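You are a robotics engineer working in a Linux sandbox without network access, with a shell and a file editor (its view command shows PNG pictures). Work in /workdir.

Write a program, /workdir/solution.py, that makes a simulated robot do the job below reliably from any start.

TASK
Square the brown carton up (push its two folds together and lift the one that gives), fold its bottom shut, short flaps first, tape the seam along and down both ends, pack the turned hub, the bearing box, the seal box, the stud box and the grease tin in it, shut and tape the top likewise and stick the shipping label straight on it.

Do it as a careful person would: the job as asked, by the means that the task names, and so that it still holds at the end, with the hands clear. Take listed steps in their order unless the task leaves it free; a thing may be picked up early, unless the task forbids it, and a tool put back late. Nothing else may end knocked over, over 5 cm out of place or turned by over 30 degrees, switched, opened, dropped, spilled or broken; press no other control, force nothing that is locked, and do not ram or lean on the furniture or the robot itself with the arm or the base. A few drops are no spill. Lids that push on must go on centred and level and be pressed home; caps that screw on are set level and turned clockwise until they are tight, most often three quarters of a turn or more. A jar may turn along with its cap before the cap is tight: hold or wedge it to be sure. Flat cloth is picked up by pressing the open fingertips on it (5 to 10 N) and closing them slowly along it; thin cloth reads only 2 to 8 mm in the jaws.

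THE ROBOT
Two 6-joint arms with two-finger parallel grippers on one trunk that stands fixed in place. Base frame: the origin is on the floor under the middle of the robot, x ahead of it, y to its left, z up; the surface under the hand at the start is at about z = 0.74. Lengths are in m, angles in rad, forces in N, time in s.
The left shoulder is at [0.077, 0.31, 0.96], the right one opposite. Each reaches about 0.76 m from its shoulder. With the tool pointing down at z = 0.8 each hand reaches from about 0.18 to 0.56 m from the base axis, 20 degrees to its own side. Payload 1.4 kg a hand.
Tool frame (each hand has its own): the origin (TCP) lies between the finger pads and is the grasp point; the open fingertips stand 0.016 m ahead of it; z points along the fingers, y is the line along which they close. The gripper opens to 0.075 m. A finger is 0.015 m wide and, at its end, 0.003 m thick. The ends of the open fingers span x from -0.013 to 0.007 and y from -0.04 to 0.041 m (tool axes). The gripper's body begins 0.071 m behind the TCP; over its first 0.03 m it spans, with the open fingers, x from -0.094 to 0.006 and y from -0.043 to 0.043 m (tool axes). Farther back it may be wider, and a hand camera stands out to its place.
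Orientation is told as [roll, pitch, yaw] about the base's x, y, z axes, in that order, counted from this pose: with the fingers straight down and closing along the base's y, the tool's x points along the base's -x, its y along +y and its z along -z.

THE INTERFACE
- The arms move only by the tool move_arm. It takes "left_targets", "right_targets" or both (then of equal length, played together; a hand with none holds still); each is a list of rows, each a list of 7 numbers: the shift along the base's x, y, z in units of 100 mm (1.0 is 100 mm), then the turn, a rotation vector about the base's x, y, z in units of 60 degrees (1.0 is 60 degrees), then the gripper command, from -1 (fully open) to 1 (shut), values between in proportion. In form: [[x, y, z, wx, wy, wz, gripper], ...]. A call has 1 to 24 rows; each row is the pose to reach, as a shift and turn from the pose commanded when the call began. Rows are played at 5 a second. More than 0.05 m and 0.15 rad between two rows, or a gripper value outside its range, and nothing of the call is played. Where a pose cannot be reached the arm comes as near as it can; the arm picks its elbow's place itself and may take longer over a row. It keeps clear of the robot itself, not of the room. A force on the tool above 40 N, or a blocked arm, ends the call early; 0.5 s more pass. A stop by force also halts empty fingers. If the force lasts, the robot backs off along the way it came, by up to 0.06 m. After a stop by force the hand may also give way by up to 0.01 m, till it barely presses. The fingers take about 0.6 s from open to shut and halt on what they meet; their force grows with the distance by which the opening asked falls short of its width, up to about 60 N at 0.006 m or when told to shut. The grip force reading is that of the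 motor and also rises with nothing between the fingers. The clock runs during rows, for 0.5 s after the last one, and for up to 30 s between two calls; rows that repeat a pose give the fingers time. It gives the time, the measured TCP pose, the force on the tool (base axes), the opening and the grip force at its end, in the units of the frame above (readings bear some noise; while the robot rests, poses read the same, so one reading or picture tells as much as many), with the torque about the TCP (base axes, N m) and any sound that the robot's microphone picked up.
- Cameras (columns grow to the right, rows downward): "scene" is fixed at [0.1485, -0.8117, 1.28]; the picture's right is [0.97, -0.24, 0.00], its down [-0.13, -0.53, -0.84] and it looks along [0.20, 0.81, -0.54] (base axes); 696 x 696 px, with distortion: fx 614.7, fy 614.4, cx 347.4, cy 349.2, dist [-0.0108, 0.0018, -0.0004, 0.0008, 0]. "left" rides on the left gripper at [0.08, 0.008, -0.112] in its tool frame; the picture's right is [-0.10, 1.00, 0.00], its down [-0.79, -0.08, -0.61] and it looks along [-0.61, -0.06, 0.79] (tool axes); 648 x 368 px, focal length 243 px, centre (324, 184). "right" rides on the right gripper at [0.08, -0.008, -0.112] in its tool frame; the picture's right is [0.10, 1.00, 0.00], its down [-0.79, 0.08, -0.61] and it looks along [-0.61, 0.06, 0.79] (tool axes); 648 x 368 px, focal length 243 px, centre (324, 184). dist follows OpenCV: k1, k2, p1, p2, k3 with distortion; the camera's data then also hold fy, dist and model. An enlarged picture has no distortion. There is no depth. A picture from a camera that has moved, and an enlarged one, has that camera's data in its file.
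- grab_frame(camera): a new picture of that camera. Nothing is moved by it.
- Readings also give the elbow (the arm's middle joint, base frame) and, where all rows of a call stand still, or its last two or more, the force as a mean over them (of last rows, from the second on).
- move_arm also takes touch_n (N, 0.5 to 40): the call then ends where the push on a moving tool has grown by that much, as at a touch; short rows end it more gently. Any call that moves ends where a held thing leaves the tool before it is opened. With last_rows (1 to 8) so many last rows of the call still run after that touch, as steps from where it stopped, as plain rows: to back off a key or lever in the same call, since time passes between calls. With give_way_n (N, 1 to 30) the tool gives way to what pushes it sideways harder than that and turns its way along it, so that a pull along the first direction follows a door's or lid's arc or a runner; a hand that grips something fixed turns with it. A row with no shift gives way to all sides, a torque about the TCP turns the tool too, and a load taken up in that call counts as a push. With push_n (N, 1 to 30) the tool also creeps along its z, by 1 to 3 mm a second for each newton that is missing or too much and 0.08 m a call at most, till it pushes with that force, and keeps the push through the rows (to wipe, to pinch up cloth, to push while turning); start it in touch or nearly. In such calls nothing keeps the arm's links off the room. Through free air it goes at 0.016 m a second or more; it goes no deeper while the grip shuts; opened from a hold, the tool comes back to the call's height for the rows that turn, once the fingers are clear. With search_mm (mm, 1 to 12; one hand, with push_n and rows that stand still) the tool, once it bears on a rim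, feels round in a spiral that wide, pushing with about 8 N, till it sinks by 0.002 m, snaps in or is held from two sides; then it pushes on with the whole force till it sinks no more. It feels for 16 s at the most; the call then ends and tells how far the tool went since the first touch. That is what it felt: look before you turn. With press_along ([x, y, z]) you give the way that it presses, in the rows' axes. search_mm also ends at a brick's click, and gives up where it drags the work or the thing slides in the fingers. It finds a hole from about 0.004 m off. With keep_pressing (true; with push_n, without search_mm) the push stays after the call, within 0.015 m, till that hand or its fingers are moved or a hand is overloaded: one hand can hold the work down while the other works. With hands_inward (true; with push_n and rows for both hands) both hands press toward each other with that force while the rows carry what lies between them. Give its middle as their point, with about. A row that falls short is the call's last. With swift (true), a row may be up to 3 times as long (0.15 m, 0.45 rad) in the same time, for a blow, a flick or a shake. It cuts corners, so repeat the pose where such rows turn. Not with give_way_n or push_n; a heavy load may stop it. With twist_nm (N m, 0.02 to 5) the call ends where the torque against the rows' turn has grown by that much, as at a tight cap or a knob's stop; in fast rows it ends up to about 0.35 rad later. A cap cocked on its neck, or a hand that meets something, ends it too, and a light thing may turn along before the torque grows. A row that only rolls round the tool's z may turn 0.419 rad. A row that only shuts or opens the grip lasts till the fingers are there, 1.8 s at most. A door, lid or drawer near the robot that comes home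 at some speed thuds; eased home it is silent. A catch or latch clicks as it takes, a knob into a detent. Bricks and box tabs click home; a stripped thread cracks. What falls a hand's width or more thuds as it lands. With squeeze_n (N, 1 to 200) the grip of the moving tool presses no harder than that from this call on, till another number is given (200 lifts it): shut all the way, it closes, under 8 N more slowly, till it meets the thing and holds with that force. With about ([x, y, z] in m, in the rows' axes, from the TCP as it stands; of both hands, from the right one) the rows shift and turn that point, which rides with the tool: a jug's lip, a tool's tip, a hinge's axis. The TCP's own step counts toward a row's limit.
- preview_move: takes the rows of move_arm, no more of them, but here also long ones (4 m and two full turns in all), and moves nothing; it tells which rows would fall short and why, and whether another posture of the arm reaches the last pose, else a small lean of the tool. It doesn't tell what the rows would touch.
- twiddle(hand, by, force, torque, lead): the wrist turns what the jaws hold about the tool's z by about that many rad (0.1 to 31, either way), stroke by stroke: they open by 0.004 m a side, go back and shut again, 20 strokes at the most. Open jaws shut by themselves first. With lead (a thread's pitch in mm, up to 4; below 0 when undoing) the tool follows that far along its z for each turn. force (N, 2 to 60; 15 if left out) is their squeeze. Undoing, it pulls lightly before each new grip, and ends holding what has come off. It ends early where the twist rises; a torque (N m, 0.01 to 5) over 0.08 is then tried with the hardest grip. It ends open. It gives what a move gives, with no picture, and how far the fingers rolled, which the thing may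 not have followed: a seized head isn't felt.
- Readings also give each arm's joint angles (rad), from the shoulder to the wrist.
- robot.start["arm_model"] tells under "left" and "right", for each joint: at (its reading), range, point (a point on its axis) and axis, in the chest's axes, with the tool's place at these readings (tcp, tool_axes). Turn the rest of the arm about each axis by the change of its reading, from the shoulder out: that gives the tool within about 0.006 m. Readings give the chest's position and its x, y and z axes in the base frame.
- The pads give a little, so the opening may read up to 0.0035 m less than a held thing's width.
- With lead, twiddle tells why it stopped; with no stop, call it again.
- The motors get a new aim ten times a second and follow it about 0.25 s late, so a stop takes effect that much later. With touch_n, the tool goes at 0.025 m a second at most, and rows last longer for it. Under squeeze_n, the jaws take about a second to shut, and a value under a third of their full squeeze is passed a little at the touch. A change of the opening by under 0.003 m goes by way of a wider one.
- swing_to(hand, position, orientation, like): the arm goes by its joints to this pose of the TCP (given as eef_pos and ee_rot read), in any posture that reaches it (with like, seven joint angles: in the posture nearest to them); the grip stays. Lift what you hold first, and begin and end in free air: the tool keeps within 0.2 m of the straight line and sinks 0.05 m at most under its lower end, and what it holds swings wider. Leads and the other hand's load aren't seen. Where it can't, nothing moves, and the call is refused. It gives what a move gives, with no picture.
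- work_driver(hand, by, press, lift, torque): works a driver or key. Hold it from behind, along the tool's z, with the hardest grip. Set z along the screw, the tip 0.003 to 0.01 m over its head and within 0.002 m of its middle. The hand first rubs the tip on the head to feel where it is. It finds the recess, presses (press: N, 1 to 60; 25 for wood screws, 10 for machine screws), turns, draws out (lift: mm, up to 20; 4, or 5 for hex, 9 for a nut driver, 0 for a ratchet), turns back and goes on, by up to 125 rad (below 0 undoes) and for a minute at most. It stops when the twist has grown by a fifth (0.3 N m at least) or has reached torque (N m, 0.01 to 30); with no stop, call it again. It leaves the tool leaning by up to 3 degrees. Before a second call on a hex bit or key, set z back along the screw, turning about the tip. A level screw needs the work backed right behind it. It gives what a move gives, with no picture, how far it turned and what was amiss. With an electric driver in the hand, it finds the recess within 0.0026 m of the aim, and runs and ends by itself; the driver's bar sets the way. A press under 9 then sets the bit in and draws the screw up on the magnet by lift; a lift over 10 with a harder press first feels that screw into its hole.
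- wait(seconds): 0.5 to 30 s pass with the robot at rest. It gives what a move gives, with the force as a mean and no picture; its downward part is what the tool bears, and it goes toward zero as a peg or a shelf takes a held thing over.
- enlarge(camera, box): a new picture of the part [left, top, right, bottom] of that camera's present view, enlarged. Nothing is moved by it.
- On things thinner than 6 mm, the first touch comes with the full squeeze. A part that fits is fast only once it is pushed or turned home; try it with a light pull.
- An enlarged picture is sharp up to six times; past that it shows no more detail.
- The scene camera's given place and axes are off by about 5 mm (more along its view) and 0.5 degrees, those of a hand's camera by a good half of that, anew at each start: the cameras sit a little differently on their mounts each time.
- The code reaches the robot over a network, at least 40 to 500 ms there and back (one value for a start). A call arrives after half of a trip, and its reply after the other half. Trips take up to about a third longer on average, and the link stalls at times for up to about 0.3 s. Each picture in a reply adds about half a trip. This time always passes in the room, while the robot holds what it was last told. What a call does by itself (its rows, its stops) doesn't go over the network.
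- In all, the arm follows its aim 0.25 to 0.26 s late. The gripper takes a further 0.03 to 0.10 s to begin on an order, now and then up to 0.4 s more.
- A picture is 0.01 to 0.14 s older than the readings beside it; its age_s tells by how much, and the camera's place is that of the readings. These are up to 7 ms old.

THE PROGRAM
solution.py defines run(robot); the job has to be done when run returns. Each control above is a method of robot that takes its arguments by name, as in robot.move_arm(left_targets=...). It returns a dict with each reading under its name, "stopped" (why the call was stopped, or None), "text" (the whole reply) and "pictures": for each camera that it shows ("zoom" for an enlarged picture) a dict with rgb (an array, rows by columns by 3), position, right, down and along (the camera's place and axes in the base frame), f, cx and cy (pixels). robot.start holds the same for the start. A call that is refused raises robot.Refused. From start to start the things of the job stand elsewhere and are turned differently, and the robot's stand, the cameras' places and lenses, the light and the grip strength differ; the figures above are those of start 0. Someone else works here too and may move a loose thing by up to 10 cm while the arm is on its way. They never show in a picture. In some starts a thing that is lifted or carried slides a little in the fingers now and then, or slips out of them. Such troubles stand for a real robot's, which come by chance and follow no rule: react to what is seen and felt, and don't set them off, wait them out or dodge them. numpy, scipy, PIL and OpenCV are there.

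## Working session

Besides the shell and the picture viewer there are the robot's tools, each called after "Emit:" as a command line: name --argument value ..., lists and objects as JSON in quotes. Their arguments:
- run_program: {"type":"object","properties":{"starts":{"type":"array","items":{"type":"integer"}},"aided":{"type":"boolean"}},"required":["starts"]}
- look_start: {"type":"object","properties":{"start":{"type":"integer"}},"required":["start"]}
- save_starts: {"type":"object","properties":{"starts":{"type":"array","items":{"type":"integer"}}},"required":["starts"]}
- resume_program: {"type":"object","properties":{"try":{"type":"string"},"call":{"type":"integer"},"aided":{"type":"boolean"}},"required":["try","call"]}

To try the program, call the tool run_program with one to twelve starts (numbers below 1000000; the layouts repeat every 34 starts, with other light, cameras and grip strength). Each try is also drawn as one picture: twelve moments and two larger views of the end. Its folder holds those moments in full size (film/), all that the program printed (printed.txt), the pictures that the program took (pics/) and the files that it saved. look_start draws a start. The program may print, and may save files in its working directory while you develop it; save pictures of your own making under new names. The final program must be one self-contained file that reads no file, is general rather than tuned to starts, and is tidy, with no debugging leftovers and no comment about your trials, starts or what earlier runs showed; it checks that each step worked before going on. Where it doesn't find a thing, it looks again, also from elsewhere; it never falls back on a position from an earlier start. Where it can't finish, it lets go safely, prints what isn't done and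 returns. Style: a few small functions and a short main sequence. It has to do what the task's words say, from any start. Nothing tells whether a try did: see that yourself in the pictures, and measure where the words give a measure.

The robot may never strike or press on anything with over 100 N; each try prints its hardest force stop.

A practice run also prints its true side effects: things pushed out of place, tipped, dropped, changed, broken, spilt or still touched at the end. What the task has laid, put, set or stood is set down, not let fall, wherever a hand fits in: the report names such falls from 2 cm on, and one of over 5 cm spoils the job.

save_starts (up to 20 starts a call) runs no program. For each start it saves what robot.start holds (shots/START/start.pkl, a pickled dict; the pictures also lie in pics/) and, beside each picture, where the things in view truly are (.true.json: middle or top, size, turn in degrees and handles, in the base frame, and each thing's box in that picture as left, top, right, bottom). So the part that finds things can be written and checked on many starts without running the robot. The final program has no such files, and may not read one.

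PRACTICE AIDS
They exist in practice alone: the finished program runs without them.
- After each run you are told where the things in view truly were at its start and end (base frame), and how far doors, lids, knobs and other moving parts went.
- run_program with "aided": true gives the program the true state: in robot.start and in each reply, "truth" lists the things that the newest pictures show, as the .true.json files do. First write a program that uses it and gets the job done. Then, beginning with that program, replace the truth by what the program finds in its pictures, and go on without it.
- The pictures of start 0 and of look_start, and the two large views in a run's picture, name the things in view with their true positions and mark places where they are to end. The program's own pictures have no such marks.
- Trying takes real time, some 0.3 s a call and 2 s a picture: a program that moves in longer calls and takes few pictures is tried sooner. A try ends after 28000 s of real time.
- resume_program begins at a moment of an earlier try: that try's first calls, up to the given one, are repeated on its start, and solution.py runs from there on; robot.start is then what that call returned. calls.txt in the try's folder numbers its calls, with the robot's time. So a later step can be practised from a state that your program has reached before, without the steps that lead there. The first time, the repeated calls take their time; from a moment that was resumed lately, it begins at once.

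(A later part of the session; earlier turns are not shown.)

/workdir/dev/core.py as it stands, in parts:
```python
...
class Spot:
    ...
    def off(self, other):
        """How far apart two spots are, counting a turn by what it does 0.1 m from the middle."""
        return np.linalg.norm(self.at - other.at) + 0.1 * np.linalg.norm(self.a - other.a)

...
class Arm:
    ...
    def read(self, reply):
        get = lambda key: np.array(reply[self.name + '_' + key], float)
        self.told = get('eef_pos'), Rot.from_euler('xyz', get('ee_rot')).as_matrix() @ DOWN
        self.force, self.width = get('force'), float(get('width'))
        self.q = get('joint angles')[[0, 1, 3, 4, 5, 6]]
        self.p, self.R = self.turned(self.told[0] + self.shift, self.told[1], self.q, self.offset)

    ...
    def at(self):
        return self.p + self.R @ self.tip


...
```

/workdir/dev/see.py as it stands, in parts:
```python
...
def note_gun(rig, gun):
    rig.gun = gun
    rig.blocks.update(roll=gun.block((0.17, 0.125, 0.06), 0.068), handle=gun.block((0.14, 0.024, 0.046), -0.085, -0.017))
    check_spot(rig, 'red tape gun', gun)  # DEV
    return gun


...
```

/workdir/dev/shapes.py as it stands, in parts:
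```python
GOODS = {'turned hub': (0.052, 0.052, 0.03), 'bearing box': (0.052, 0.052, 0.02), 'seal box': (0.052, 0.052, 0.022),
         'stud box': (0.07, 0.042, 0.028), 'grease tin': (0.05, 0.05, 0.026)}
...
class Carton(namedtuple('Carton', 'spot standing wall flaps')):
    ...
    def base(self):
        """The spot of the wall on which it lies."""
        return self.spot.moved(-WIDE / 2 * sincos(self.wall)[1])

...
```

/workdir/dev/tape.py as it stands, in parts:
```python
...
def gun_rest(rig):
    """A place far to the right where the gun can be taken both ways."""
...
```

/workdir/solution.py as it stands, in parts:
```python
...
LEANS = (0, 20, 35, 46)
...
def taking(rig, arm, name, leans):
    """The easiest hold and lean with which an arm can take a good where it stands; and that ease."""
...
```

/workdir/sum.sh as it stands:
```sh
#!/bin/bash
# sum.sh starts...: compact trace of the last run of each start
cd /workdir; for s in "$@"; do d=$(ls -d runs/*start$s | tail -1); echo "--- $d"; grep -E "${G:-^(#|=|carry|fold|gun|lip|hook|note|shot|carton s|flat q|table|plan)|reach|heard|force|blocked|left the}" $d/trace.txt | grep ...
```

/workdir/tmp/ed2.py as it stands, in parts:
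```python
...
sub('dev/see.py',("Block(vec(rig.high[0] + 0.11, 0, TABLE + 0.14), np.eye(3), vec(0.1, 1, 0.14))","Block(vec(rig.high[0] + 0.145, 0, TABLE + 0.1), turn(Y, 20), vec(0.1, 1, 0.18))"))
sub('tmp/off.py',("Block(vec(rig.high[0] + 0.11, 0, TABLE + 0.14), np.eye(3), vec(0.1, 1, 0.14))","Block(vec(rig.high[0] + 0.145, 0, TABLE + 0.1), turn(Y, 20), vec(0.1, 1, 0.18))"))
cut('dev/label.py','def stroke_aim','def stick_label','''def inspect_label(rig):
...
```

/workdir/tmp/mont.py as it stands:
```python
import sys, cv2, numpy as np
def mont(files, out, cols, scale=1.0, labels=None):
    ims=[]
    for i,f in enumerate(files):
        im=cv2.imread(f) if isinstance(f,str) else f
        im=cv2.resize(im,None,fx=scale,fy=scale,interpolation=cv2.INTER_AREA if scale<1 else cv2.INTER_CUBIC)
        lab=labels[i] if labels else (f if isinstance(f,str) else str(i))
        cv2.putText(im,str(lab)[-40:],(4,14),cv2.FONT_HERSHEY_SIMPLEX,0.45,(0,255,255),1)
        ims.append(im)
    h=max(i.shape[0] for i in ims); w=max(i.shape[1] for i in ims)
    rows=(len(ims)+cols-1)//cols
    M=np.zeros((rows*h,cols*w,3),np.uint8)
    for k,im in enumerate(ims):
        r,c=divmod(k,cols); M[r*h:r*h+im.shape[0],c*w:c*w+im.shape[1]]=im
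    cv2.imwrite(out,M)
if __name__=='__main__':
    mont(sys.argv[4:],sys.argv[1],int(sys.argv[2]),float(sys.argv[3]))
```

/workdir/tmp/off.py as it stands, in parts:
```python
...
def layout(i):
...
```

Emit:
run_program --starts '[68,70,75,72,85,93]' --aided true

```text
start 68: the program ran to its end; ended at 1246 s after 872 calls; force stops 0; side effects: none; picture: runs/060_start68/film.png
truly, at the start (base frame, m): brown carton middle [0.311, -0.149, 0.742], turned -84.0 degrees; turned hub middle [0.426, 0.008, 0.755], turned 162.0 degrees; brown carton inside top [0.272, -0.153, 0.818], turned -84.0 degrees; bearing box middle [0.262, 0.051, 0.75], turned 85.0 degrees; seal box middle [0.43, 0.104, 0.751], turned -66.0 degrees; stud box middle [0.301, 0.24, 0.754], turned -14.0 degrees; grease tin middle [0.476, 0.254, 0.753], turned 0.0 degrees; shipping label middle [0.532, 0.104, 0.815], turned -76.0 degrees; brown carton front top flap middle [0.395, -0.141, 0.742], turned to 0.0 degrees (shut 90.0, open 0.0); brown carton left wall middle [0.308, -0.119, 0.748], turned to 2.0 degrees (shut 90.0, open 0.0); brown carton left top flap middle [0.388, -0.111, 0.748], turned to 0.0 degrees (shut 90.0, open 0.0); brown carton back wall middle [0.327, -0.298, 0.751], turned to 178.0 degrees (shut 90.0, open 0.0); brown carton back top flap middle [0.41, -0.29, 0.751], turned to 0.0 degrees (shut 90.0, open 0.0); brown carton left bottom flap middle [0.229, -0.128, 0.748], turned to 0.0 degrees (shut 90.0, open 0.0); brown carton front bottom flap middle [0.228, -0.158, 0.742], turned to 0.0 degrees (shut 90.0, open 0.0); brown carton right wall middle [0.33, -0.329, 0.744], turned to 2.0 degrees (shut 90.0, open 0.0)
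truly, at the end (base frame, m): brown carton middle [0.478, -0.118, 0.787], turned -51.0 degrees; shipping label middle [0.444, -0.145, 0.835], turned -142.0 degrees; brown carton back top flap middle [0.39, -0.193, 0.833], turned to 90.1 degrees (shut 90.0, open 0.0); brown carton right top flap middle [0.461, -0.221, 0.829], turned to 90.0 degrees (shut 90.0, open 0.0); brown carton back wall middle [0.36, -0.216, 0.787], turned to 91.4 degrees (shut 90.0, open 0.0); brown carton right wall middle [0.486, -0.25, 0.787], turned to 88.6 degrees (shut 90.0, open 0.0); brown carton front top flap middle [0.448, -0.141, 0.833], turned to 90.3 degrees (shut 90.0, open 0.0); brown carton left top flap middle [0.377, -0.113, 0.829], turned to 90.0 degrees (shut 90.0, open 0.0); red tape gun middle [0.438, -0.52, 0.769], turned -1.0 degrees; brown carton back bottom flap middle [0.39, -0.193, 0.742], turned to 90.0 degrees (shut 90.0, open 0.0); brown carton left wall middle [0.352, -0.084, 0.787], turned to 88.6 degrees (shut 90.0, open 0.0); carton leaflet middle [0.657, -0.192, 0.873], turned -91.0 degrees; label feeder middle [0.564, 0.112, 0.777], turned -76.0 degrees
truly, parts that move: brown carton front top flap turns from 90 (shut) to 0 (open) degrees: 0 at the start, -1 to 90.3 on the way, 90.3 at the end; brown carton left wall turns from 90 (shut) to 0 (open) degrees: 2 at the start, 2 to 91.4 on the way, 88.6 at the end; brown carton left top flap turns from 90 (shut) to 0 (open) degrees: 0 at the start, -64.4 to 141.2 on the way, 90 at the end; brown carton back wall turns from 90 (shut) to 0 (open) degrees: 178 at the start, 45 to 178 on the way, 91.4 at the end; brown carton back top flap turns from 90 (shut) to 0 (open) degrees: 0 at the start, -0.5 to 90.3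 on the way, 90.1 at the end; brown carton left bottom flap turns from 90 (shut) to 0 (open) degrees: 0 at the start, 0 to 152.2 on the way, 89.7 at the end; brown carton front bottom flap turns from 90 (shut) to 0 (open) degrees: 0 at the start, -0.2 to 90.4 on the way, 90 at the end; brown carton right wall turns from 90 (shut) to 0 (open) degrees: 2 at the start, 2 to 135 on the way, 88.6 at the end

start 70: the program ran to its end; ended at 286 s after 187 calls; force stops 0; side effects: none; picture: runs/060_start70/film.png
truly, at the start (base frame, m): brown carton middle [0.491, -0.215, 0.742], turned -77.0 degrees; turned hub middle [0.625, 0.142, 0.755], turned -119.0 degrees; brown carton inside top [0.452, -0.224, 0.818], turned -77.0 degrees; bearing box middle [0.466, -0.032, 0.75], turned 54.0 degrees; seal box middle [0.521, 0.149, 0.751], turned -75.0 degrees; stud box middle [0.546, 0.028, 0.754], turned 88.0 degrees; grease tin middle [0.431, 0.195, 0.753], turned 161.0 degrees; shipping label middle [0.627, 0.012, 0.815], turned -91.0 degrees; brown carton left bottom flap middle [0.406, -0.204, 0.748], turned to 0.0 degrees (shut 90.0, open 0.0); brown carton front bottom flap middle [0.409, -0.234, 0.742], turned to 0.0 degrees (shut 90.0, open 0.0); brown carton left wall middle [0.484, -0.186, 0.748], turned to 2.0 degrees (shut 90.0, open 0.0); brown carton back bottom flap middle [0.443, -0.38, 0.751], turned to 0.0 degrees (shut 90.0, open 0.0); brown carton right bottom flap middle [0.454, -0.409, 0.744], turned to -0.0 degrees (shut 90.0, open 0.0); brown carton back wall middle [0.525, -0.361, 0.751], turned to 178.0 degrees (shut 90.0, open 0.0); brown carton left top flap middle [0.562, -0.168, 0.748], turned to 0.0 degrees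 (shut 90.0, open 0.0); brown carton front top flap middle [0.573, -0.196, 0.742], turned to 0.0 degrees (shut 90.0, open 0.0)
truly, at the end (base frame, m): brown carton middle [0.491, -0.215, 0.742], turned -77.0 degrees; turned hub middle [0.625, 0.142, 0.755], turned -119.0 degrees; brown carton inside top [0.452, -0.224, 0.818], turned -77.0 degrees; bearing box middle [0.421, 0.295, 0.75], turned 90.0 degrees; seal box middle [0.521, 0.149, 0.751], turned -75.0 degrees; stud box middle [0.546, 0.028, 0.754], turned 88.0 degrees; grease tin middle [0.431, 0.195, 0.753], turned 161.0 degrees; shipping label middle [0.627, 0.012, 0.815], turned -91.0 degrees; label feeder middle [0.66, 0.011, 0.777], turned -91.0 degrees; brown carton left top flap middle [0.562, -0.168, 0.748], turned to 0.0 degrees (shut 90.0, open 0.0); brown carton front top flap middle [0.573, -0.196, 0.742], turned to 0.0 degrees (shut 90.0, open 0.0); brown carton left wall middle [0.484, -0.186, 0.748], turned to 2.0 degrees (shut 90.0, open 0.0); brown carton left bottom flap middle [0.406, -0.204, 0.748], turned to 0.0 degrees (shut 90.0, open 0.0); brown carton front bottom flap middle [0.409, -0.234, 0.742], turned to 0.0 degrees (shut 90.0, open 0.0); brown carton back bottom flap middle [0.443, -0.38, 0.751], turned to 0.0 degrees (shut 90.0, open 0.0); brown carton back top flap middle [0.606, -0.342, 0.751], turned to 0.0 degrees (shut 90.0, open 0.0)
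truly, parts that move: brown carton left bottom flap turns from 90 (shut) to 0 (open) degrees: 0 at the start, 0 to 0 on the way, 0 at the end; brown carton front bottom flap turns from 90 (shut) to 0 (open) degrees: 0 at the start, 0 to 0 on the way, 0 at the end; brown carton left wall turns from 90 (shut) to 0 (open) degrees: 2 at the start, 2 to 2 on the way, 2 at the end; brown carton back bottom flap turns from 90 (shut) to 0 (open) degrees: 0 at the start, 0 to 0 on the way, 0 at the end; brown carton right bottom flap turns from 90 (shut) to 0 (open) degrees: -0 at the start, -0 to -0 on the way, -0 at the end; brown carton back wall turns from 90 (shut) to 0 (open) degrees: 178 at the start, 178 to 178 on the way, 178 at the end; brown carton left top flap turns from 90 (shut) to 0 (open) degrees: 0 at the start, 0 to 0 on the way, 0 at the end; brown carton front top flap turns from 90 (shut) to 0 (open) degrees: 0 at the start, 0 to 0 on the way, 0 at the end
FAIL room Stuck('could not move the stud box aside')

start 75: the program ran to its end; ended at 914 s after 647 calls; force stops 0; side effects: none; picture: runs/060_start75/film.png
truly, at the start (base frame, m): brown carton middle [0.45, -0.125, 0.742], turned -90.0 degrees; turned hub middle [0.49, 0.199, 0.755], turned 74.0 degrees; brown carton inside top [0.41, -0.125, 0.818], turned -90.0 degrees; bearing box middle [0.346, 0.024, 0.75], turned 169.0 degrees; seal box middle [0.321, 0.172, 0.751], turned 34.0 degrees; stud box middle [0.478, 0.04, 0.754], turned -144.0 degrees; grease tin middle [0.338, 0.253, 0.753], turned -25.0 degrees; shipping label middle [0.568, 0.11, 0.815], turned -90.0 degrees; brown carton left bottom flap middle [0.37, -0.095, 0.748], turned to 0.0 degrees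 (shut 90.0, open 0.0); brown carton front bottom flap middle [0.366, -0.125, 0.742], turned to 0.0 degrees (shut 90.0, open 0.0); brown carton left wall middle [0.45, -0.095, 0.748], turned to 2.0 degrees (shut 90.0, open 0.0); brown carton back bottom flap middle [0.366, -0.275, 0.751], turned to 0.0 degrees (shut 90.0, open 0.0); brown carton right bottom flap middle [0.37, -0.305, 0.744], turned to -0.0 degrees (shut 90.0, open 0.0); brown carton back wall middle [0.45, -0.275, 0.751], turned to 178.0 degrees (shut 90.0, open 0.0); brown carton left top flap middle [0.53, -0.095, 0.748], turned to 0.0 degrees (shut 90.0, open 0.0); brown carton right wall middle [0.45, -0.305, 0.744], turned to 2.0 degrees (shut 90.0, open 0.0)
truly, at the end (base frame, m): brown carton middle [0.394, -0.245, 0.861], turned -37.0 degrees; turned hub middle [0.49, 0.199, 0.755], turned 74.0 degrees; brown carton inside top [0.44, -0.184, 0.901], turned -37.0 degrees; bearing box middle [0.426, 0.124, 0.75], turned -90.0 degrees; seal box middle [0.321, 0.172, 0.751], turned 34.0 degrees; stud box middle [0.426, 0.298, 0.754], turned 1.0 degrees; red tape gun middle [0.375, -0.698, 0.769], turned 18.0 degrees; brown carton left bottom flap middle [0.387, -0.145, 0.903], turned to 90.7 degrees (shut 90.0, open 0.0); brown carton left wall middle [0.358, -0.121, 0.861], turned to 87.4 degrees (shut 90.0, open 0.0); brown carton back bottom flap middle [0.469, -0.157, 0.907], turned to 90.3 degrees (shut 90.0, open 0.0); brown carton front bottom flap middle [0.417, -0.214, 0.907], turned to 90.3 degrees (shut 90.0, open 0.0); brown carton back wall middle [0.492, -0.126, 0.861], turned to 92.6 degrees (shut 90.0, open 0.0); brown carton left top flap middle [0.358, -0.121, 0.782], turned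 to -0.0 degrees (shut 90.0, open 0.0); brown carton right bottom flap middle [0.499, -0.226, 0.903], turned to 90.1 degrees (shut 90.0, open 0.0); brown carton back top flap middle [0.492, -0.126, 0.778], turned to -0.4 degrees (shut 90.0, open 0.0); brown carton right wall middle [0.528, -0.25, 0.861], turned to 87.4 degrees (shut 90.0, open 0.0)
truly, parts that move: brown carton left bottom flap turns from 90 (shut) to 0 (open) degrees: 0 at the start, 0 to 151.3 on the way, 90.7 at the end; brown carton front bottom flap turns from 90 (shut) to 0 (open) degrees: 0 at the start, -0.2 to 90.3 on the way, 90.3 at the end; brown carton left wall turns from 90 (shut) to 0 (open) degrees: 2 at the start, 2 to 92.4 on the way, 87.4 at the end; brown carton back bottom flap turns from 90 (shut) to 0 (open) degrees: 0 at the start, 0 to 90.3 on the way, 90.3 at the end; brown carton right bottom flap turns from 90 (shut) to 0 (open) degrees: -0 at the start, -0 to 148.2 on the way, 90.1 at the end; brown carton back wall turns from 90 (shut) to 0 (open) degrees: 178 at the start, 45 to 178 on the way, 92.6 at the end; brown carton left top flap turns from 90 (shut) to 0 (open) degrees: 0 at the start, 0 to 0 on the way, -0 at the end; brown carton right wall turns from 90 (shut) to 0 (open) degrees: 2 at the start, 2 to 135 on the way, 87.4 at the end
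FAIL tape Stuck('could not tape the seam')

start 72: the program ran to its end; ended at 315 s after 237 calls; force stops 0; side effects: none; picture: runs/060_start72/film.png
truly, at the start (base frame, m): brown carton middle [0.474, -0.267, 0.742], turned -86.0 degrees; turned hub middle [0.462, 0.017, 0.755], turned -90.0 degrees; brown carton inside top [0.434, -0.27, 0.818], turned -86.0 degrees; bearing box middle [0.426, -0.063, 0.75], turned 42.0 degrees; seal box middle [0.343, 0.053, 0.751], turned -98.0 degrees; stud box middle [0.619, -0.265, 0.754], turned -87.0 degrees; grease tin middle [0.55, 0.071, 0.753], turned -83.0 degrees; shipping label middle [0.541, -0.052, 0.815], turned -90.0 degrees; brown carton left bottom flap middle [0.392, -0.243, 0.748], turned to 0.0 degrees (shut 90.0, open 0.0); brown carton front bottom flap middle [0.39, -0.274, 0.742], turned to 0.0 degrees (shut 90.0, open 0.0); brown carton left wall middle [0.472, -0.237, 0.748], turned to 2.0 degrees (shut 90.0, open 0.0); brown carton back bottom flap middle [0.401, -0.423, 0.751], turned to 0.0 degrees (shut 90.0, open 0.0); brown carton right bottom flap middle [0.408, -0.453, 0.744], turned to -0.0 degrees (shut 90.0, open 0.0); brown carton back wall middle [0.485, -0.417, 0.751], turned to 178.0 degrees (shut 90.0, open 0.0); brown carton left top flap middle [0.551, -0.231, 0.748], turned to 0.0 degrees (shut 90.0, open 0.0); brown carton front top flap middle [0.557, -0.261, 0.742], turned to 0.0 degrees (shut 90.0, open 0.0)
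truly, at the end (base frame, m): brown carton middle [0.471, -0.268, 0.742], turned -85.0 degrees; turned hub middle [0.348, 0.099, 0.755], turned -23.0 degrees; brown carton inside top [0.432, -0.271, 0.818], turned -85.0 degrees; bearing box middle [0.448, 0.198, 0.75], turned 90.0 degrees; seal box middle [0.348, 0.2, 0.751], turned -91.0 degrees; stud box middle [0.616, -0.266, 0.754], turned -89.0 degrees; grease tin middle [0.55, 0.071, 0.753], turned -83.0 degrees; shipping label middle [0.541, -0.052, 0.815], turned -90.0 degrees; brown carton front top flap middle [0.555, -0.261, 0.742], turned to -0.0 degrees (shut 90.0, open 0.0); brown carton left top flap middle [0.548, -0.232, 0.748], turned to 0.4 degrees (shut 90.0, open 0.0); brown carton back top flap middle [0.566, -0.411, 0.751], turned to 0.0 degrees (shut 90.0, open 0.0); brown carton left wall middle [0.469, -0.238, 0.748], turned to 2.0 degrees (shut 90.0, open 0.0); brown carton right top flap middle [0.565, -0.441, 0.744], turned to -0.0 degrees (shut 90.0, open 0.0); brown carton back wall middle [0.483, -0.417, 0.751], turned to 178.0 degrees (shut 90.0, open 0.0); carton leaflet middle [0.793, -0.392, 0.873], turned -91.0 degrees; brown carton right wall middle [0.485, -0.448, 0.744], turned to 2.0 degrees (shut 90.0, open 0.0)
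truly, parts that move: brown carton left bottom flap turns from 90 (shut) to 0 (open) degrees: 0 at the start, 0 to 0 on the way, 0 at the end; brown carton front bottom flap turns from 90 (shut) to 0 (open) degrees: 0 at the start, 0 to 0 on the way, 0 at the end; brown carton left wall turns from 90 (shut) to 0 (open) degrees: 2 at the start, 2 to 2 on the way, 2 at the end; brown carton back bottom flap turns from 90 (shut) to 0 (open) degrees: 0 at the start, 0 to 0 on the way, 0 at the end; brown carton right bottom flap turns from 90 (shut) to 0 (open) degrees: -0 at the start, -0 to -0 on the way, -0 at the end; brown carton back wall turns from 90 (shut) to 0 (open) degrees: 178 at the start, 178 to 178 on the way, 178 at the end; brown carton left top flap turns from 90 (shut) to 0 (open) degrees: 0 at the start, 0 to 0.4 on the way, 0.4 at the end; brown carton front top flap turns from 90 (shut) to 0 (open) degrees: 0 at the start, 0 to 0 on the way, -0 at the end
FAIL room Stuck('could not move the stud box aside')

start 85: the program ran to its end; ended at 469 s after 322 calls; force stops 0; side effects: none; picture: runs/060_start85/film.png
truly, at the start (base frame, m): brown carton middle [0.494, -0.157, 0.742], turned -92.0 degrees; turned hub middle [0.69, 0.173, 0.755], turned 29.0 degrees; brown carton inside top [0.454, -0.155, 0.818], turned -92.0 degrees; bearing box middle [0.426, 0.066, 0.75], turned -96.0 degrees; seal box middle [0.515, 0.319, 0.751], turned 35.0 degrees; stud box middle [0.525, 0.075, 0.754], turned -68.0 degrees; grease tin middle [0.572, 0.223, 0.753], turned 22.0 degrees; shipping label middle [0.664, 0.057, 0.815], turned -102.0 degrees; brown carton left bottom flap middle [0.415, -0.124, 0.748], turned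 to 0.0 degrees (shut 90.0, open 0.0); brown carton front bottom flap middle [0.41, -0.154, 0.742], turned to 0.0 degrees (shut 90.0, open 0.0); brown carton left wall middle [0.495, -0.127, 0.748], turned to 2.0 degrees (shut 90.0, open 0.0); brown carton back bottom flap middle [0.404, -0.303, 0.751], turned to 0.0 degrees (shut 90.0, open 0.0); brown carton right bottom flap middle [0.407, -0.334, 0.744], turned to -0.0 degrees (shut 90.0, open 0.0); brown carton back wall middle [0.488, -0.307, 0.751], turned to 178.0 degrees (shut 90.0, open 0.0); brown carton left top flap middle [0.575, -0.13, 0.748], turned to 0.0 degrees (shut 90.0, open 0.0); brown carton front top flap middle [0.578, -0.16, 0.742], turned to 0.0 degrees (shut 90.0, open 0.0)
truly, at the end (base frame, m): brown carton middle [0.454, -0.133, 0.861], turned -39.0 degrees; bearing box middle [0.425, 0.196, 0.75], turned -90.0 degrees; seal box middle [0.515, 0.319, 0.751], turned 35.0 degrees; stud box middle [0.422, 0.294, 0.754], turned 0.0 degrees; brown carton front bottom flap middle [0.454, -0.134, 0.945], turned to -1.3 degrees (shut 90.0, open 0.0); brown carton back bottom flap middle [0.537, -0.042, 0.93], turned to 53.2 degrees (shut 90.0, open 0.0); brown carton right bottom flap middle [0.56, -0.117, 0.903], turned to 89.7 degrees (shut 90.0, open 0.0); brown carton left bottom flap middle [0.45, -0.034, 0.901], turned to 93.1 degrees (shut 90.0, open 0.0); brown carton right wall middle [0.588, -0.143, 0.861], turned to 87.4 degrees (shut 90.0, open 0.0); brown carton back wall middle [0.556, -0.018, 0.861], turned to 92.6 degrees (shut 90.0, open 0.0); brown carton left wall middle [0.422, -0.009, 0.861], turned to 87.4 degrees (shut 90.0, open 0.0); brown carton front top flap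 middle [0.455, -0.133, 0.778], turned to 0.9 degrees (shut 90.0, open 0.0); brown carton right top flap middle [0.588, -0.143, 0.782], turned to -0.0 degrees (shut 90.0, open 0.0); brown carton left top flap middle [0.422, -0.009, 0.782], turned to 0.0 degrees (shut 90.0, open 0.0); label feeder middle [0.696, 0.051, 0.777], turned -102.0 degrees
truly, parts that move: brown carton left bottom flap turns from 90 (shut) to 0 (open) degrees: 0 at the start, -0.1 to 151.5 on the way, 93.1 at the end; brown carton front bottom flap turns from 90 (shut) to 0 (open) degrees: 0 at the start, -7.5 to 7.6 on the way, -1.3 at the end; brown carton left wall turns from 90 (shut) to 0 (open) degrees: 2 at the start, 2 to 92.4 on the way, 87.4 at the end; brown carton back bottom flap turns from 90 (shut) to 0 (open) degrees: 0 at the start, -0.5 to 90.3 on the way, 53.2 at the end; brown carton right bottom flap turns from 90 (shut) to 0 (open) degrees: -0 at the start, -0 to 148.9 on the way, 89.7 at the end; brown carton back wall turns from 90 (shut) to 0 (open) degrees: 178 at the start, 45 to 178 on the way, 92.6 at the end; brown carton left top flap turns from 90 (shut) to 0 (open) degrees: 0 at the start, 0 to 0 on the way, 0 at the end; brown carton front top flap turns from 90 (shut) to 0 (open) degrees: 0 at the start, -3.6 to 3.4 on the way, 0.9 at the end
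FAIL long Stuck('could not fold the long flaps')

start 93: the program ran to its end; ended at 890 s after 695 calls; force stops 0; side effects: none; picture: runs/060_start93/film.png
truly, at the start (base frame, m): brown carton middle [0.458, -0.148, 0.742], turned -90.0 degrees; turned hub middle [0.463, 0.252, 0.755], turned 162.0 degrees; brown carton inside top [0.418, -0.148, 0.818], turned -90.0 degrees; bearing box middle [0.614, 0.219, 0.75], turned 138.0 degrees; seal box middle [0.363, 0.161, 0.751], turned 166.0 degrees; stud box middle [0.463, 0.052, 0.754], turned -57.0 degrees; grease tin middle [0.339, 0.003, 0.753], turned -130.0 degrees; shipping label middle [0.604, 0.104, 0.815], turned -95.0 degrees; brown carton left bottom flap middle [0.377, -0.118, 0.748], turned to 0.0 degrees (shut 90.0, open 0.0); brown carton front bottom flap middle [0.374, -0.149, 0.742], turned to 0.0 degrees (shut 90.0, open 0.0); brown carton left wall middle [0.457, -0.118, 0.748], turned to 2.0 degrees (shut 90.0, open 0.0); brown carton back bottom flap middle [0.375, -0.299, 0.751], turned to 0.0 degrees (shut 90.0, open 0.0); brown carton back wall middle [0.459, -0.298, 0.751], turned to 178.0 degrees (shut 90.0, open 0.0); brown carton right bottom flap middle [0.379, -0.329, 0.744], turned to -0.0 degrees (shut 90.0, open 0.0); brown carton right wall middle [0.459, -0.328, 0.744], turned to 2.0 degrees (shut 90.0, open 0.0); brown carton left top flap middle [0.537, -0.117, 0.748], turned to 0.0 degrees (shut 90.0, open 0.0)
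truly, at the end (base frame, m): brown carton middle [0.412, -0.246, 0.861], turned -39.0 degrees; brown carton inside top [0.46, -0.187, 0.901], turned -39.0 degrees; red tape gun middle [0.376, -0.713, 0.769], turned 20.0 degrees; brown carton left bottom flap middle [0.408, -0.147, 0.903], turned to 90.4 degrees (shut 90.0, open 0.0); brown carton left wall middle [0.38, -0.121, 0.861], turned to 87.4 degrees (shut 90.0, open 0.0); brown carton back bottom flap middle [0.489, -0.161, 0.907], turned to 90.3 degrees (shut 90.0, open 0.0); brown carton front bottom flap middle [0.436, -0.217, 0.907], turned to 90.3 degrees (shut 90.0, open 0.0); brown carton back wall middle [0.513, -0.131, 0.861], turned to 92.6 degrees (shut 90.0, open 0.0); brown carton left top flap middle [0.38, -0.122, 0.782], turned to 1.0 degrees (shut 90.0, open 0.0); brown carton right bottom flap middle [0.517, -0.231, 0.903], turned to 90.0 degrees (shut 90.0, open 0.0); brown carton back top flap middle [0.514, -0.13, 0.778], turned to -0.9 degrees (shut 90.0, open 0.0); brown carton right wall middle [0.546, -0.256, 0.861], turned to 87.4 degrees (shut 90.0, open 0.0); label feeder middle [0.636, 0.102, 0.777], turned -95.0 degrees
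truly, parts that move: brown carton left bottom flap turns from 90 (shut) to 0 (open) degrees: 0 at the start, 0 to 151.3 on the way, 90.4 at the end; brown carton front bottom flap turns from 90 (shut) to 0 (open) degrees: 0 at the start, -1.2 to 90.3 on the way, 90.3 at the end; brown carton left wall turns from 90 (shut) to 0 (open) degrees: 2 at the start, 2 to 135 on the way, 87.4 at the end; brown carton back bottom flap turns from 90 (shut) to 0 (open) degrees: 0 at the start, -0.5 to 90.3 on the way, 90.3 at the end; brown carton back wall turns from 90 (shut) to 0 (open) degrees: 178 at the start, 45 to 178 on the way, 92.6 at the end; brown carton right bottom flap turns from 90 (shut) to 0 (open) degrees: -0 at the start, -1.6 to 148.9 on the way, 90 at the end; brown carton right wall turns from 90 (shut) to 0 (open) degrees: 2 at the start, 2 to 135 on the way, 87.4 at the end; brown carton left top flap turns from 90 (shut) to 0 (open) degrees: 0 at the start, 0 to 1.4 on the way, 1 at the end
FAIL tape Stuck('could not tape the seam')
```

```bash
cd /workdir; cp -r dev old/dev_1935; G='^(=|note|plan|move|carton s)|leant|left the|reach|blocked' V='^note [0-9]+ [0-9]+ r' W=200 ./sum.sh 68; ls runs/060_start68/film | head -20
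```

```text
--- runs/060_start68
===== room t=32.70 cpu 7 19:11:11
R t49 at 509,-697,875 e 37,22,37 d -1,-1,-3 F 0,2,0 w0.0 c59/5 stopped in row 12 (right hand): the held thing left the tool; the commanded pose is now the measured one heard:thud
note move the tape gun stopped in row 12 (right hand): the held thing left the tool; the commanded pose is now the measured one
note move the tape gun the tape gun has been moved
plan 0.41,-0.19,-90 e0.01 | 0.41,-0.17,-85 e0.06 | 0.40,-0.18,-50 e0.04 |
move left turned hub 0 0.1
===== square t=169.90 cpu 15 19:13:09
===== stand t=264.80 cpu 19 19:14:32
===== short t=292.60 cpu 20 19:14:52
===== long t=320.80 cpu 21 19:15:16
===== tape t=419.60 cpu 25 19:16:39
note tape [21 21 22 22 22 22 22 22 22 22]
note tape [13 13 12]
note tape [23 21 22]
===== flip t=558.90 cpu 28 19:18:52
===== pack t=611.60 cpu 30 19:19:33
move left stud box 0 0.1
move left grease tin 0 0.1
===== short2 t=840.20 cpu 36 19:22:59
===== long2 t=871.00 cpu 37 19:23:29
===== tape2 t=941.10 cpu 40 19:24:40
note tape [22 22 22 22 22 23 23 22 23 23]
note tape [12 14 14]
note tape [20 18 17]
===== label t=1074.30 cpu 43 19:27:04
note pinch (0, 75, -90) 0.1
note held label q0.80 [2. 2. 0.] -1.1
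note laid label q0.91 [-2. -4.  0.] -0.1 {'name': 'shipping label', 'centre': [0.43, -0.158, 0.835], 'size': [0.064, 0.1, 0.0], 'yaw': -142.0, 'tilt': 0, 'foot_top_z': [0.834, 0.835]} -51.0
note laid label q0.91 [-2. -4.  0.] -0.1 {'name': 'shipping label', 'centre': [0.444, -0.145, 0.835], 'size': [0.064, 0.1, 0.0], 'yaw': -142.0, 'tilt': 0, 'foot_top_z': [0.834, 0.835]} -51.0
===== home t=1177.40 cpu 45 19:28:32
===== park t=1235.90 cpu 47 19:29:12
===== end t=1245.60 cpu 47 19:29:16
00_0s.png
01_43s.png
02_78s.png
03_127s.png
04_201s.png
05_291s.png
06_453s.png
07_587s.png
08_726s.png
09_902s.png
10_1059s.png
11_1246s.png
```

View /workdir/runs/060_start68/film.png

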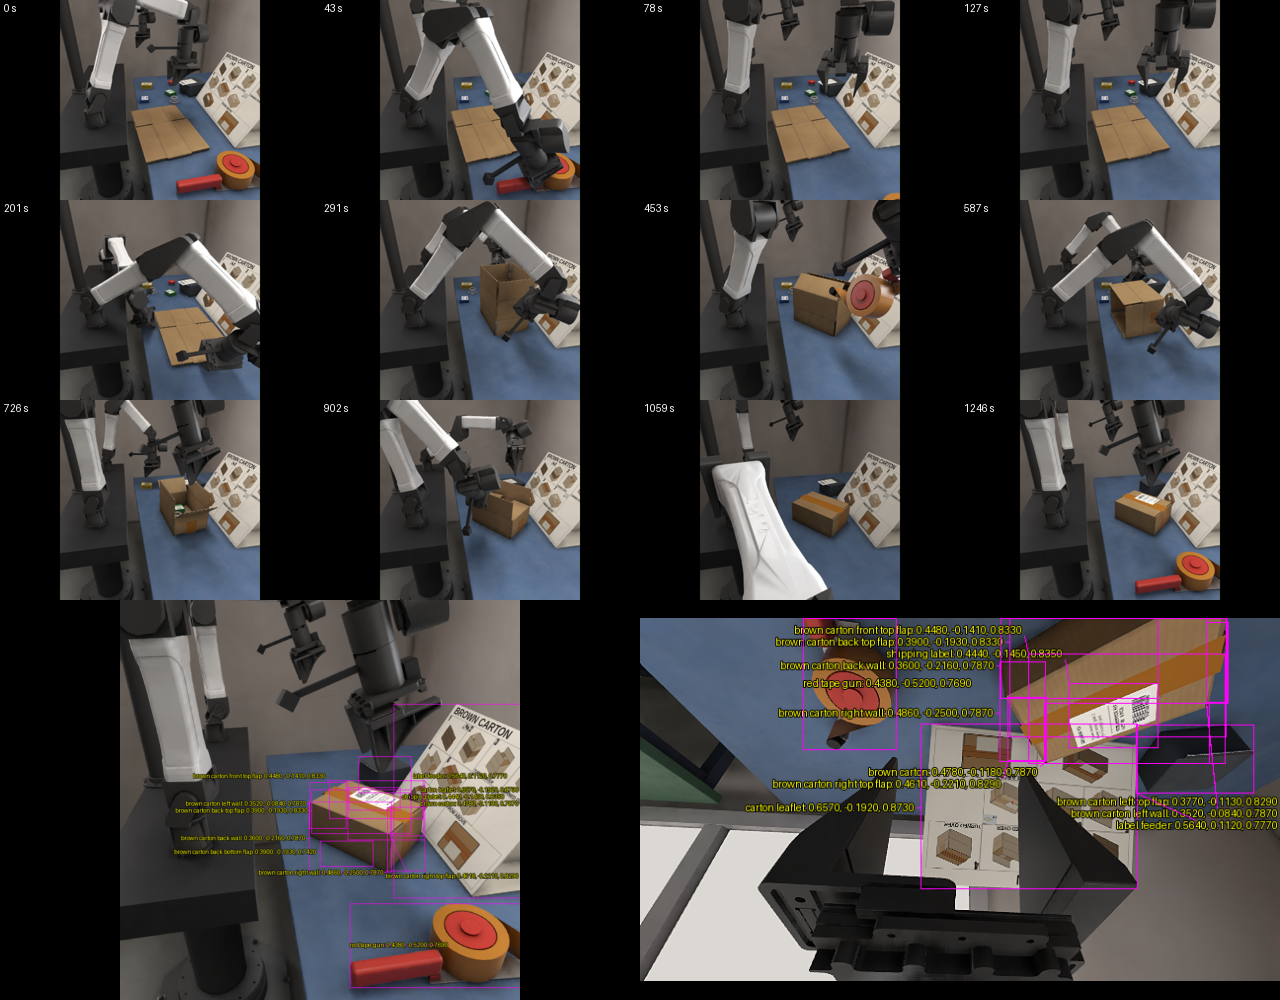

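```bash
cd /workdir; G='^(=|note|plan|move|carton s|table)|leant|left the|reach|blocked' V='^note [0-9]+ [0-9]+ r' W=170 P=0 ./sum.sh 70 72 75 93 85
```

```text
--- runs/060_start70
table [ 0.366 -0.91 ] [0.814 0.4  ]
table [ 0.366 -0.91 ] [0.814 0.4  ]
===== room t=69.40 cpu 12 19:11:42
plan 0.52,-0.17,-100 e-0.05 | 0.50,-0.17,-75 e0.06 | 0.49,-0.12,-42 e0.01 |
move left bearing box 20 0.1
move left stud box 46 -0.1
L t207 at 580,-3,824 e 33,-16,41 d -7,-8,-1 F 0,-1,0 w65.2 c153/27 stopped in row 1 (left hand): the arm was blocked (hand on something outside); the commanded pose is no
note move the stud box aside stopped in row 1 (left hand): the arm was blocked (hand on something outside); the commanded pose is now the measured one
move left stud box 46 -0.1
L t225 at 579,-12,824 e 32,-25,41 d -7,-9,-2 F -1,0,0 w65.3 c153/28 stopped in row 1 (left hand): the arm was blocked (hand on something outside); the commanded pose is n
note move the stud box aside stopped in row 1 (left hand): the arm was blocked (hand on something outside); the commanded pose is now the measured one
move left stud box 46 -0.1
L t243 at 585,-4,824 e 38,-17,41 d -6,-9,-1 F 0,-1,0 w65.3 c154/27 stopped in row 1 (left hand): the arm was blocked (hand on something outside); the commanded pose is no
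note move the stud box aside stopped in row 1 (left hand): the arm was blocked (hand on something outside); the commanded pose is now the measured one
move left stud box 46 -0.1
L t260 at 579,-14,824 e 31,-26,41 d -8,-9,-3 F -1,0,-1 w65.1 c152/27 stopped in row 1 (left hand): the arm was blocked (hand on something outside); the commanded pose is 
note move the stud box aside stopped in row 1 (left hand): the arm was blocked (hand on something outside); the commanded pose is now the measured one
move left stud box 46 -0.1
L t278 at 580,-3,824 e 32,-16,41 d -7,-7,-2 F -1,0,0 w65.1 c152/27 stopped in row 1 (left hand): the arm was blocked (hand on something outside); the commanded pose is no
note move the stud box aside stopped in row 1 (left hand): the arm was blocked (hand on something outside); the commanded pose is now the measured one
note FAIL room Stuck('could not move the stud box aside') [('stow', 1860), ('until', 1207)]
--- runs/060_start72
table [ 0.274 -0.95 ] [0.714 0.3  ]
===== room t=32.20 cpu 7 19:10:48
plan 0.43,-0.17,-90 e-0.05 | 0.41,-0.17,-75 e0.06 | 0.44,-0.20,-42 e0.06 |
move left seal box 0 0.1
move left bearing box 35 0.1
move left turned hub 20 0.1
move right stud box 46 -0.26
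R t254 at 630,-258,765 e 0,-1,12 d 0,-2,-1 F 0,0,-1 w64.7 c24/5  right row 2 (row 2: the arm can't take that pose from this posture; short by 0.013 m a
note move the stud box aside right hand out of reach, approached as far as the arm can
R t259 at 622,-285,819 e 3,0,-42 d 0,0,1 F -4,0,0 w64.7 c34/2  right row 6 (row 6: the arm can't take that pose from this posture; short by 0.016 m a
move right stud box 46 -0.3
R t264 at 616,-279,807 e -14,-22,-16 d 0,1,0 F 2,0,-1 w64.7 c34/1  right row 1 (row 1: the arm can't take that pose from this posture; short by 0.007 m a
R t267 at 618,-269,810 e -12,-12,-13 d 0,1,0 F -2,-2,1 w64.7 c24/2  right row 2 (row 2: the arm can't take that pose from this posture; short by 0.018 m a
R t268 at 620,-268,813 e -10,-10,-10 d 0,1,0 F -1,1,0 w64.7 c21/2  right row 1 (row 1: the arm can't take that pose from this posture; short by 0.005 m a
note move the stud box aside right hand out of reach, approached as far as the arm can
R t273 at 619,-287,848 e 7,10,-61 d 0,1,3 F -1,0,0 w64.7 c52/2  right row 4 (row 4: the arm can't take that pose from this posture; short by 0.016 m a
move right stud box 46 -0.3
R t278 at 625,-281,849 e -5,-23,27 d 0,-3,-1 F 1,1,0 w64.7 c48/5  right row 1 (row 1: the arm can't take that pose from this posture; short by 0.01 m an
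R t280 at 618,-278,833 e -12,-20,10 d 0,0,-1 F -1,0,0 w64.7 c36/3  right row 1 (row 1: the arm can't take that pose from this posture; short by 0.01 m an
R t282 at 622,-275,835 e -8,-17,12 d 0,-1,-1 F -2,-1,1 w64.7 c34/3  right row 1 (row 1: the arm can't take that pose from this posture; short by 0.006 m a
note move the stud box aside right hand out of reach, approached as far as the arm can
R t287 at 605,-301,869 e -3,1,-55 d 0,3,3 F 1,-1,0 w64.7 c46/1  right row 5 (row 5: the arm can't take that pose from this posture; short by 0.008 m a
move right stud box 46 -0.3
R t292 at 612,-289,858 e -18,-31,35 d 0,-1,-1 F 1,0,0 w64.7 c61/3  right row 1 (row 1: the arm can't take that pose from this posture; short by 0.012 m a
R t294 at 612,-282,844 e -17,-25,22 d 0,0,-1 F 1,0,0 w64.7 c48/2  right row 1 (row 1: the arm can't take that pose from this posture; short by 0.012 m a
R t296 at 620,-278,845 e -10,-20,23 d 0,-1,-1 F -2,0,0 w64.7 c44/4  right row 1 (row 1: the arm can't take that pose from this posture; short by 0.01 m an
note move the stud box aside right hand out of reach, approached as far as the arm can
move right stud box 46 -0.3
R t305 at 610,-303,925 e -20,-45,102 d 0,-5,-2 F 0,0,0 w64.7 c124/8  right row 1 (row 1: joint 4 at its end (1 is at the shoulder); short by 0.031 m and 0.
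R t308 at 614,-279,863 e -15,-22,40 d 0,-1,-1 F 0,0,1 w64.7 c59/3  right row 2 (row 2: the arm can't take that pose from this posture; short by 0.019 m a
R t309 at 618,-274,857 e -12,-17,35 d 0,-1,-1 F -2,0,0 w64.7 c51/4  right row 1 (row 1: the arm can't take that pose from this posture; short by 0.011 m a
note move the stud box aside right hand out of reach, approached as far as the arm can
R t314 at 615,-282,873 e 6,21,-83 d 0,4,4 F -2,0,0 w64.7 c73/3  right row 3 (row 3: the arm can't take that pose from this posture; short by 0.016 m a
note FAIL room Stuck('could not move the stud box aside') [('stow', 1860), ('until', 1207)]
--- runs/060_start75
table [ 0.274 -0.95 ] [0.706 0.45 ]
===== room t=32.60 cpu 7 19:10:47
plan 0.43,-0.17,-90 e0.07 | 0.41,-0.17,-75 e0.06 | 0.44,-0.20,-42 e0.06 |
move left bearing box 0 0.1
move left stud box 0 0.1
===== square t=144.90 cpu 11 19:12:25
===== stand t=240.90 cpu 15 19:13:56
===== short t=270.10 cpu 16 19:14:19
===== long t=298.80 cpu 17 19:14:43
===== tape t=360.20 cpu 20 19:15:33
carton sought q 0.58
note tape [21 21 21 21 21 20 20 19 19  9]
note tape [0 0 0]
note tape [24  0  0]
carton sought q 0.60
note tape [21 21 21 20 21 20 20 20 16  9]
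note tape [0 0 0]
note tape [23  0  0]
carton sought q 0.56
carton sought q 0.60
note tape [22 21 21 21 20 20 20 19 19  9]
note tape [0 0 0]
note tape [22  0  0]
carton sought q 0.58
carton sought q 0.60
note tape [21 21 20 21 21 20 10 20 10  8]
note tape [0 0 0]
note tape [22  0  0]
note FAIL tape Stuck('could not tape the seam') [('until', 1207)]
--- runs/060_start93
table [ 0.266 -0.95 ] [0.758 0.45 ]
===== room t=31.60 cpu 7 19:10:43
plan 0.43,-0.17,-90 e0.07 | 0.41,-0.17,-75 e0.06 | 0.44,-0.20,-42 e0.06 |
move left grease tin 0 0.1
move left stud box 0 0.1
===== square t=156.60 cpu 12 19:12:31
L t228 at 353,-184,754 e 1,3,5 d 1,-2,0 F 1,-3,-1 w0.0 c83/13 stopped in row 4 (right hand): the held thing left the tool; the commanded pose is now the measured one
R t228 at 425,-305,874 e -12,-134,40 d 0,1,1 F -3,0,0 w43.2 c156/3 stopped in row 4 (right hand): the held thing left the tool; the commanded pose is now the measured one
note square the carton up stopped in row 4 (right hand): the held thing left the tool; the commanded pose is now the measured one
===== stand t=271.80 cpu 18 19:14:20
===== short t=300.70 cpu 19 19:14:42
===== long t=326.30 cpu 20 19:15:03
===== tape t=384.80 cpu 23 19:15:57
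carton sought q 0.67
note tape [18 16 14 12 11 10  9  9  9  9]
note tape [0 0 0]
note tape [23 23 23]
carton sought q 0.63
note tape [17 15 13 12 11 10 10 10 10  9]
note tape [0 0 0]
note tape [22 21 21]
carton sought q 0.55
note tape [18 15 13 11 12 10  9 10 10  9]
note tape [0 0 0]
note tape [23 22 22]
carton sought q 0.48
note tape [18 15 13 13 12 10 10 10 10 10]
note tape [0 0 0]
note tape [22 22 21]
note FAIL tape Stuck('could not tape the seam') [('until', 1207)]
--- runs/060_start85
table [ 0.358 -0.95 ] [0.83 0.45]
===== room t=33.40 cpu 7 19:10:49
plan 0.51,-0.19,-100 e0.07 | 0.49,-0.17,-75 e0.06 | 0.48,-0.14,-42 e0.04 |
move left bearing box 0 0.1
move left stud box 20 0.1
===== square t=109.30 cpu 11 19:11:58
===== stand t=207.20 cpu 14 19:13:31
===== short t=236.30 cpu 16 19:13:57
===== long t=263.20 cpu 17 19:14:20
L t310 at 498,-130,931 e 19,-22,21 d -6,-6,-2 F 0,-2,1 w0.2 c125/24 stopped in row 7 (left hand): the arm was blocked (hand on something outside); the commanded pose is n
R t310 at 419,-220,969 e 2,-1,1 d 1,0,0 F -1,0,0 w0.0 c4/3 stopped in row 7 (left hand): the arm was blocked (hand on something outside); the commanded pose is now the me
note fold the long flaps stopped in row 7 (left hand): the arm was blocked (hand on something outside); the commanded pose is now the measured one
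note FAIL long Stuck('could not fold the long flaps') [('until', 1207)]
```

```bash
cd /workdir; cat > tmp/g1.py <<'E'
exec(open('tmp/off.py').read())
import multiprocessing as mp
def one(i):
    rig=layout(i); note_gun(rig,gun_rest(rig)); o=[]
    for k in GOODS:
        if k not in rig.goods: o.append(k[:4]+' ?'); continue
        e=[taking(rig,a,k,LEANS)[2] for a in rig.arms]
        s=rig.goods[k]
        if max(e)<.05 or s.at[1]<rig.carton.base.at[1]+.1: o.append('%s(%.2f,%.2f,%.0f) L%.2f R%.2f'%(k[:4],*s.at[:2],s.heading,*e))
    return '%d feeder %.2f,%.2f carton %.2f,%.2f: %s'%(i,*rig.label(.035)[:2],*rig.carton.base.at[:2],' | '.join(o)) if o else ''
with mp.Pool(2) as p:
    for r in p.imap(one,range(34)):
        if r: print(r.replace('0.','.'),flush=True)
E
python3 tmp/g1.py
```

```text
2 feeder .66,.01 carton .49,-.22: stud(.55,.03,88) L-.10 R-.16
4 feeder .58,-.05 carton .47,-.27: stud(.62,-.27,-87) L-1.36 R-.23
10 feeder .68,-.05 carton .52,-.29: seal(.64,.10,90) L.02 R-.51
19 feeder .55,.06 carton .40,-.17: turn(.56,-.09,-29) L.10 R.10
24 feeder .62,-.04 carton .45,-.25: stud(.50,.00,82) L.01 R-.10
28 feeder .65,.06 carton .50,-.17: bear(.67,-.05,24) L-.47 R.03 | stud(.53,.03,-86) L-.03 R-.07
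31 feeder .64,.15 carton .42,-.13: turn(.63,-.13,160) L-.48 R.10
33 feeder .62,.22 carton .53,-.08: bear(.34,-.02,101) L.10 R.10
```

```bash
cd /workdir; for s in 75 93; do grep -B8 -m1 "note tape" runs/060_start$s/trace.txt | grep -E "^##"; done; grep -E "^gun \[" runs/060_start75/trace.txt | head -22 | tr '\n' ';' | sed 's/gun //g; s/  */ /g; s/\. / /g'
```

```text
## 387 0.441,-0.195,-38 w84 [84 90 86 90] err 2,3,-1 bbf=90 fbf=90 lbf=91 lw=87 rbf=90
## 435 0.449,-0.203,-39 w88 [85 90 85 90] err 10,-1,-0 bbf=90 fbf=90 lbf=91 lw=87 rbf=90
[119 0 -47.] [ 8 1 -3.] rip;[118 -0 -35.] [ 6 -0 -4.] rip;[118 2 -14.] [ 4 -1 -5.] rip;[111 -2 9.] [-3 -3 -5.] ;[85 -0 18.] [ 3 1 -3.] ;[93 -4 10.] [3 0 2.] rip;[86 -0 9.] [ 2 -0 3.] rip;[62 -1 10.] [2 1 3.] rip;[33 1 10.] [1 1 3.] rip;[-0 1 10.] [1 0 4.] rip;[-35 -1 12.] [ 2 -0 4.] rip, rip;[-47 -0 14.] [ 1 -0 4.] ;[-73 -1 16.] [2 0 3.] rip, rip;[-90 0 16.] [1 1 2.] ;[-98 -1 15.] [3 0 5.] rip;[-102 6 21.] [-1 2 -3.] ;[-130 2 14.] [ 0 -1 -3.] ;[-131 3 0.] [ 0 -0 -3.] ;[-125 -0 -13.] [-0 -1 -2.] ;[-116 0 -13.] [-3 -0 -4.] rip;[-114 -1 -12.] [-6 0 -3.] ;[-114 -1 -27.] [-7 -0 -3.] ;
```

```bash
cd /workdir; python3 tmp/mont.py tmp/m1.png 2 0.9 $(ls runs/060_start75/pics/{388,389}*.png runs/060_start93/pics/{436,437}*.png); ls runs/060_start75/pics/38[5-9]*.png
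```

```text
runs/060_start75/pics/385_zoom.png
runs/060_start75/pics/386_left.png
runs/060_start75/pics/387_right.png
runs/060_start75/pics/388_zoom.png
runs/060_start75/pics/389_left.png
```

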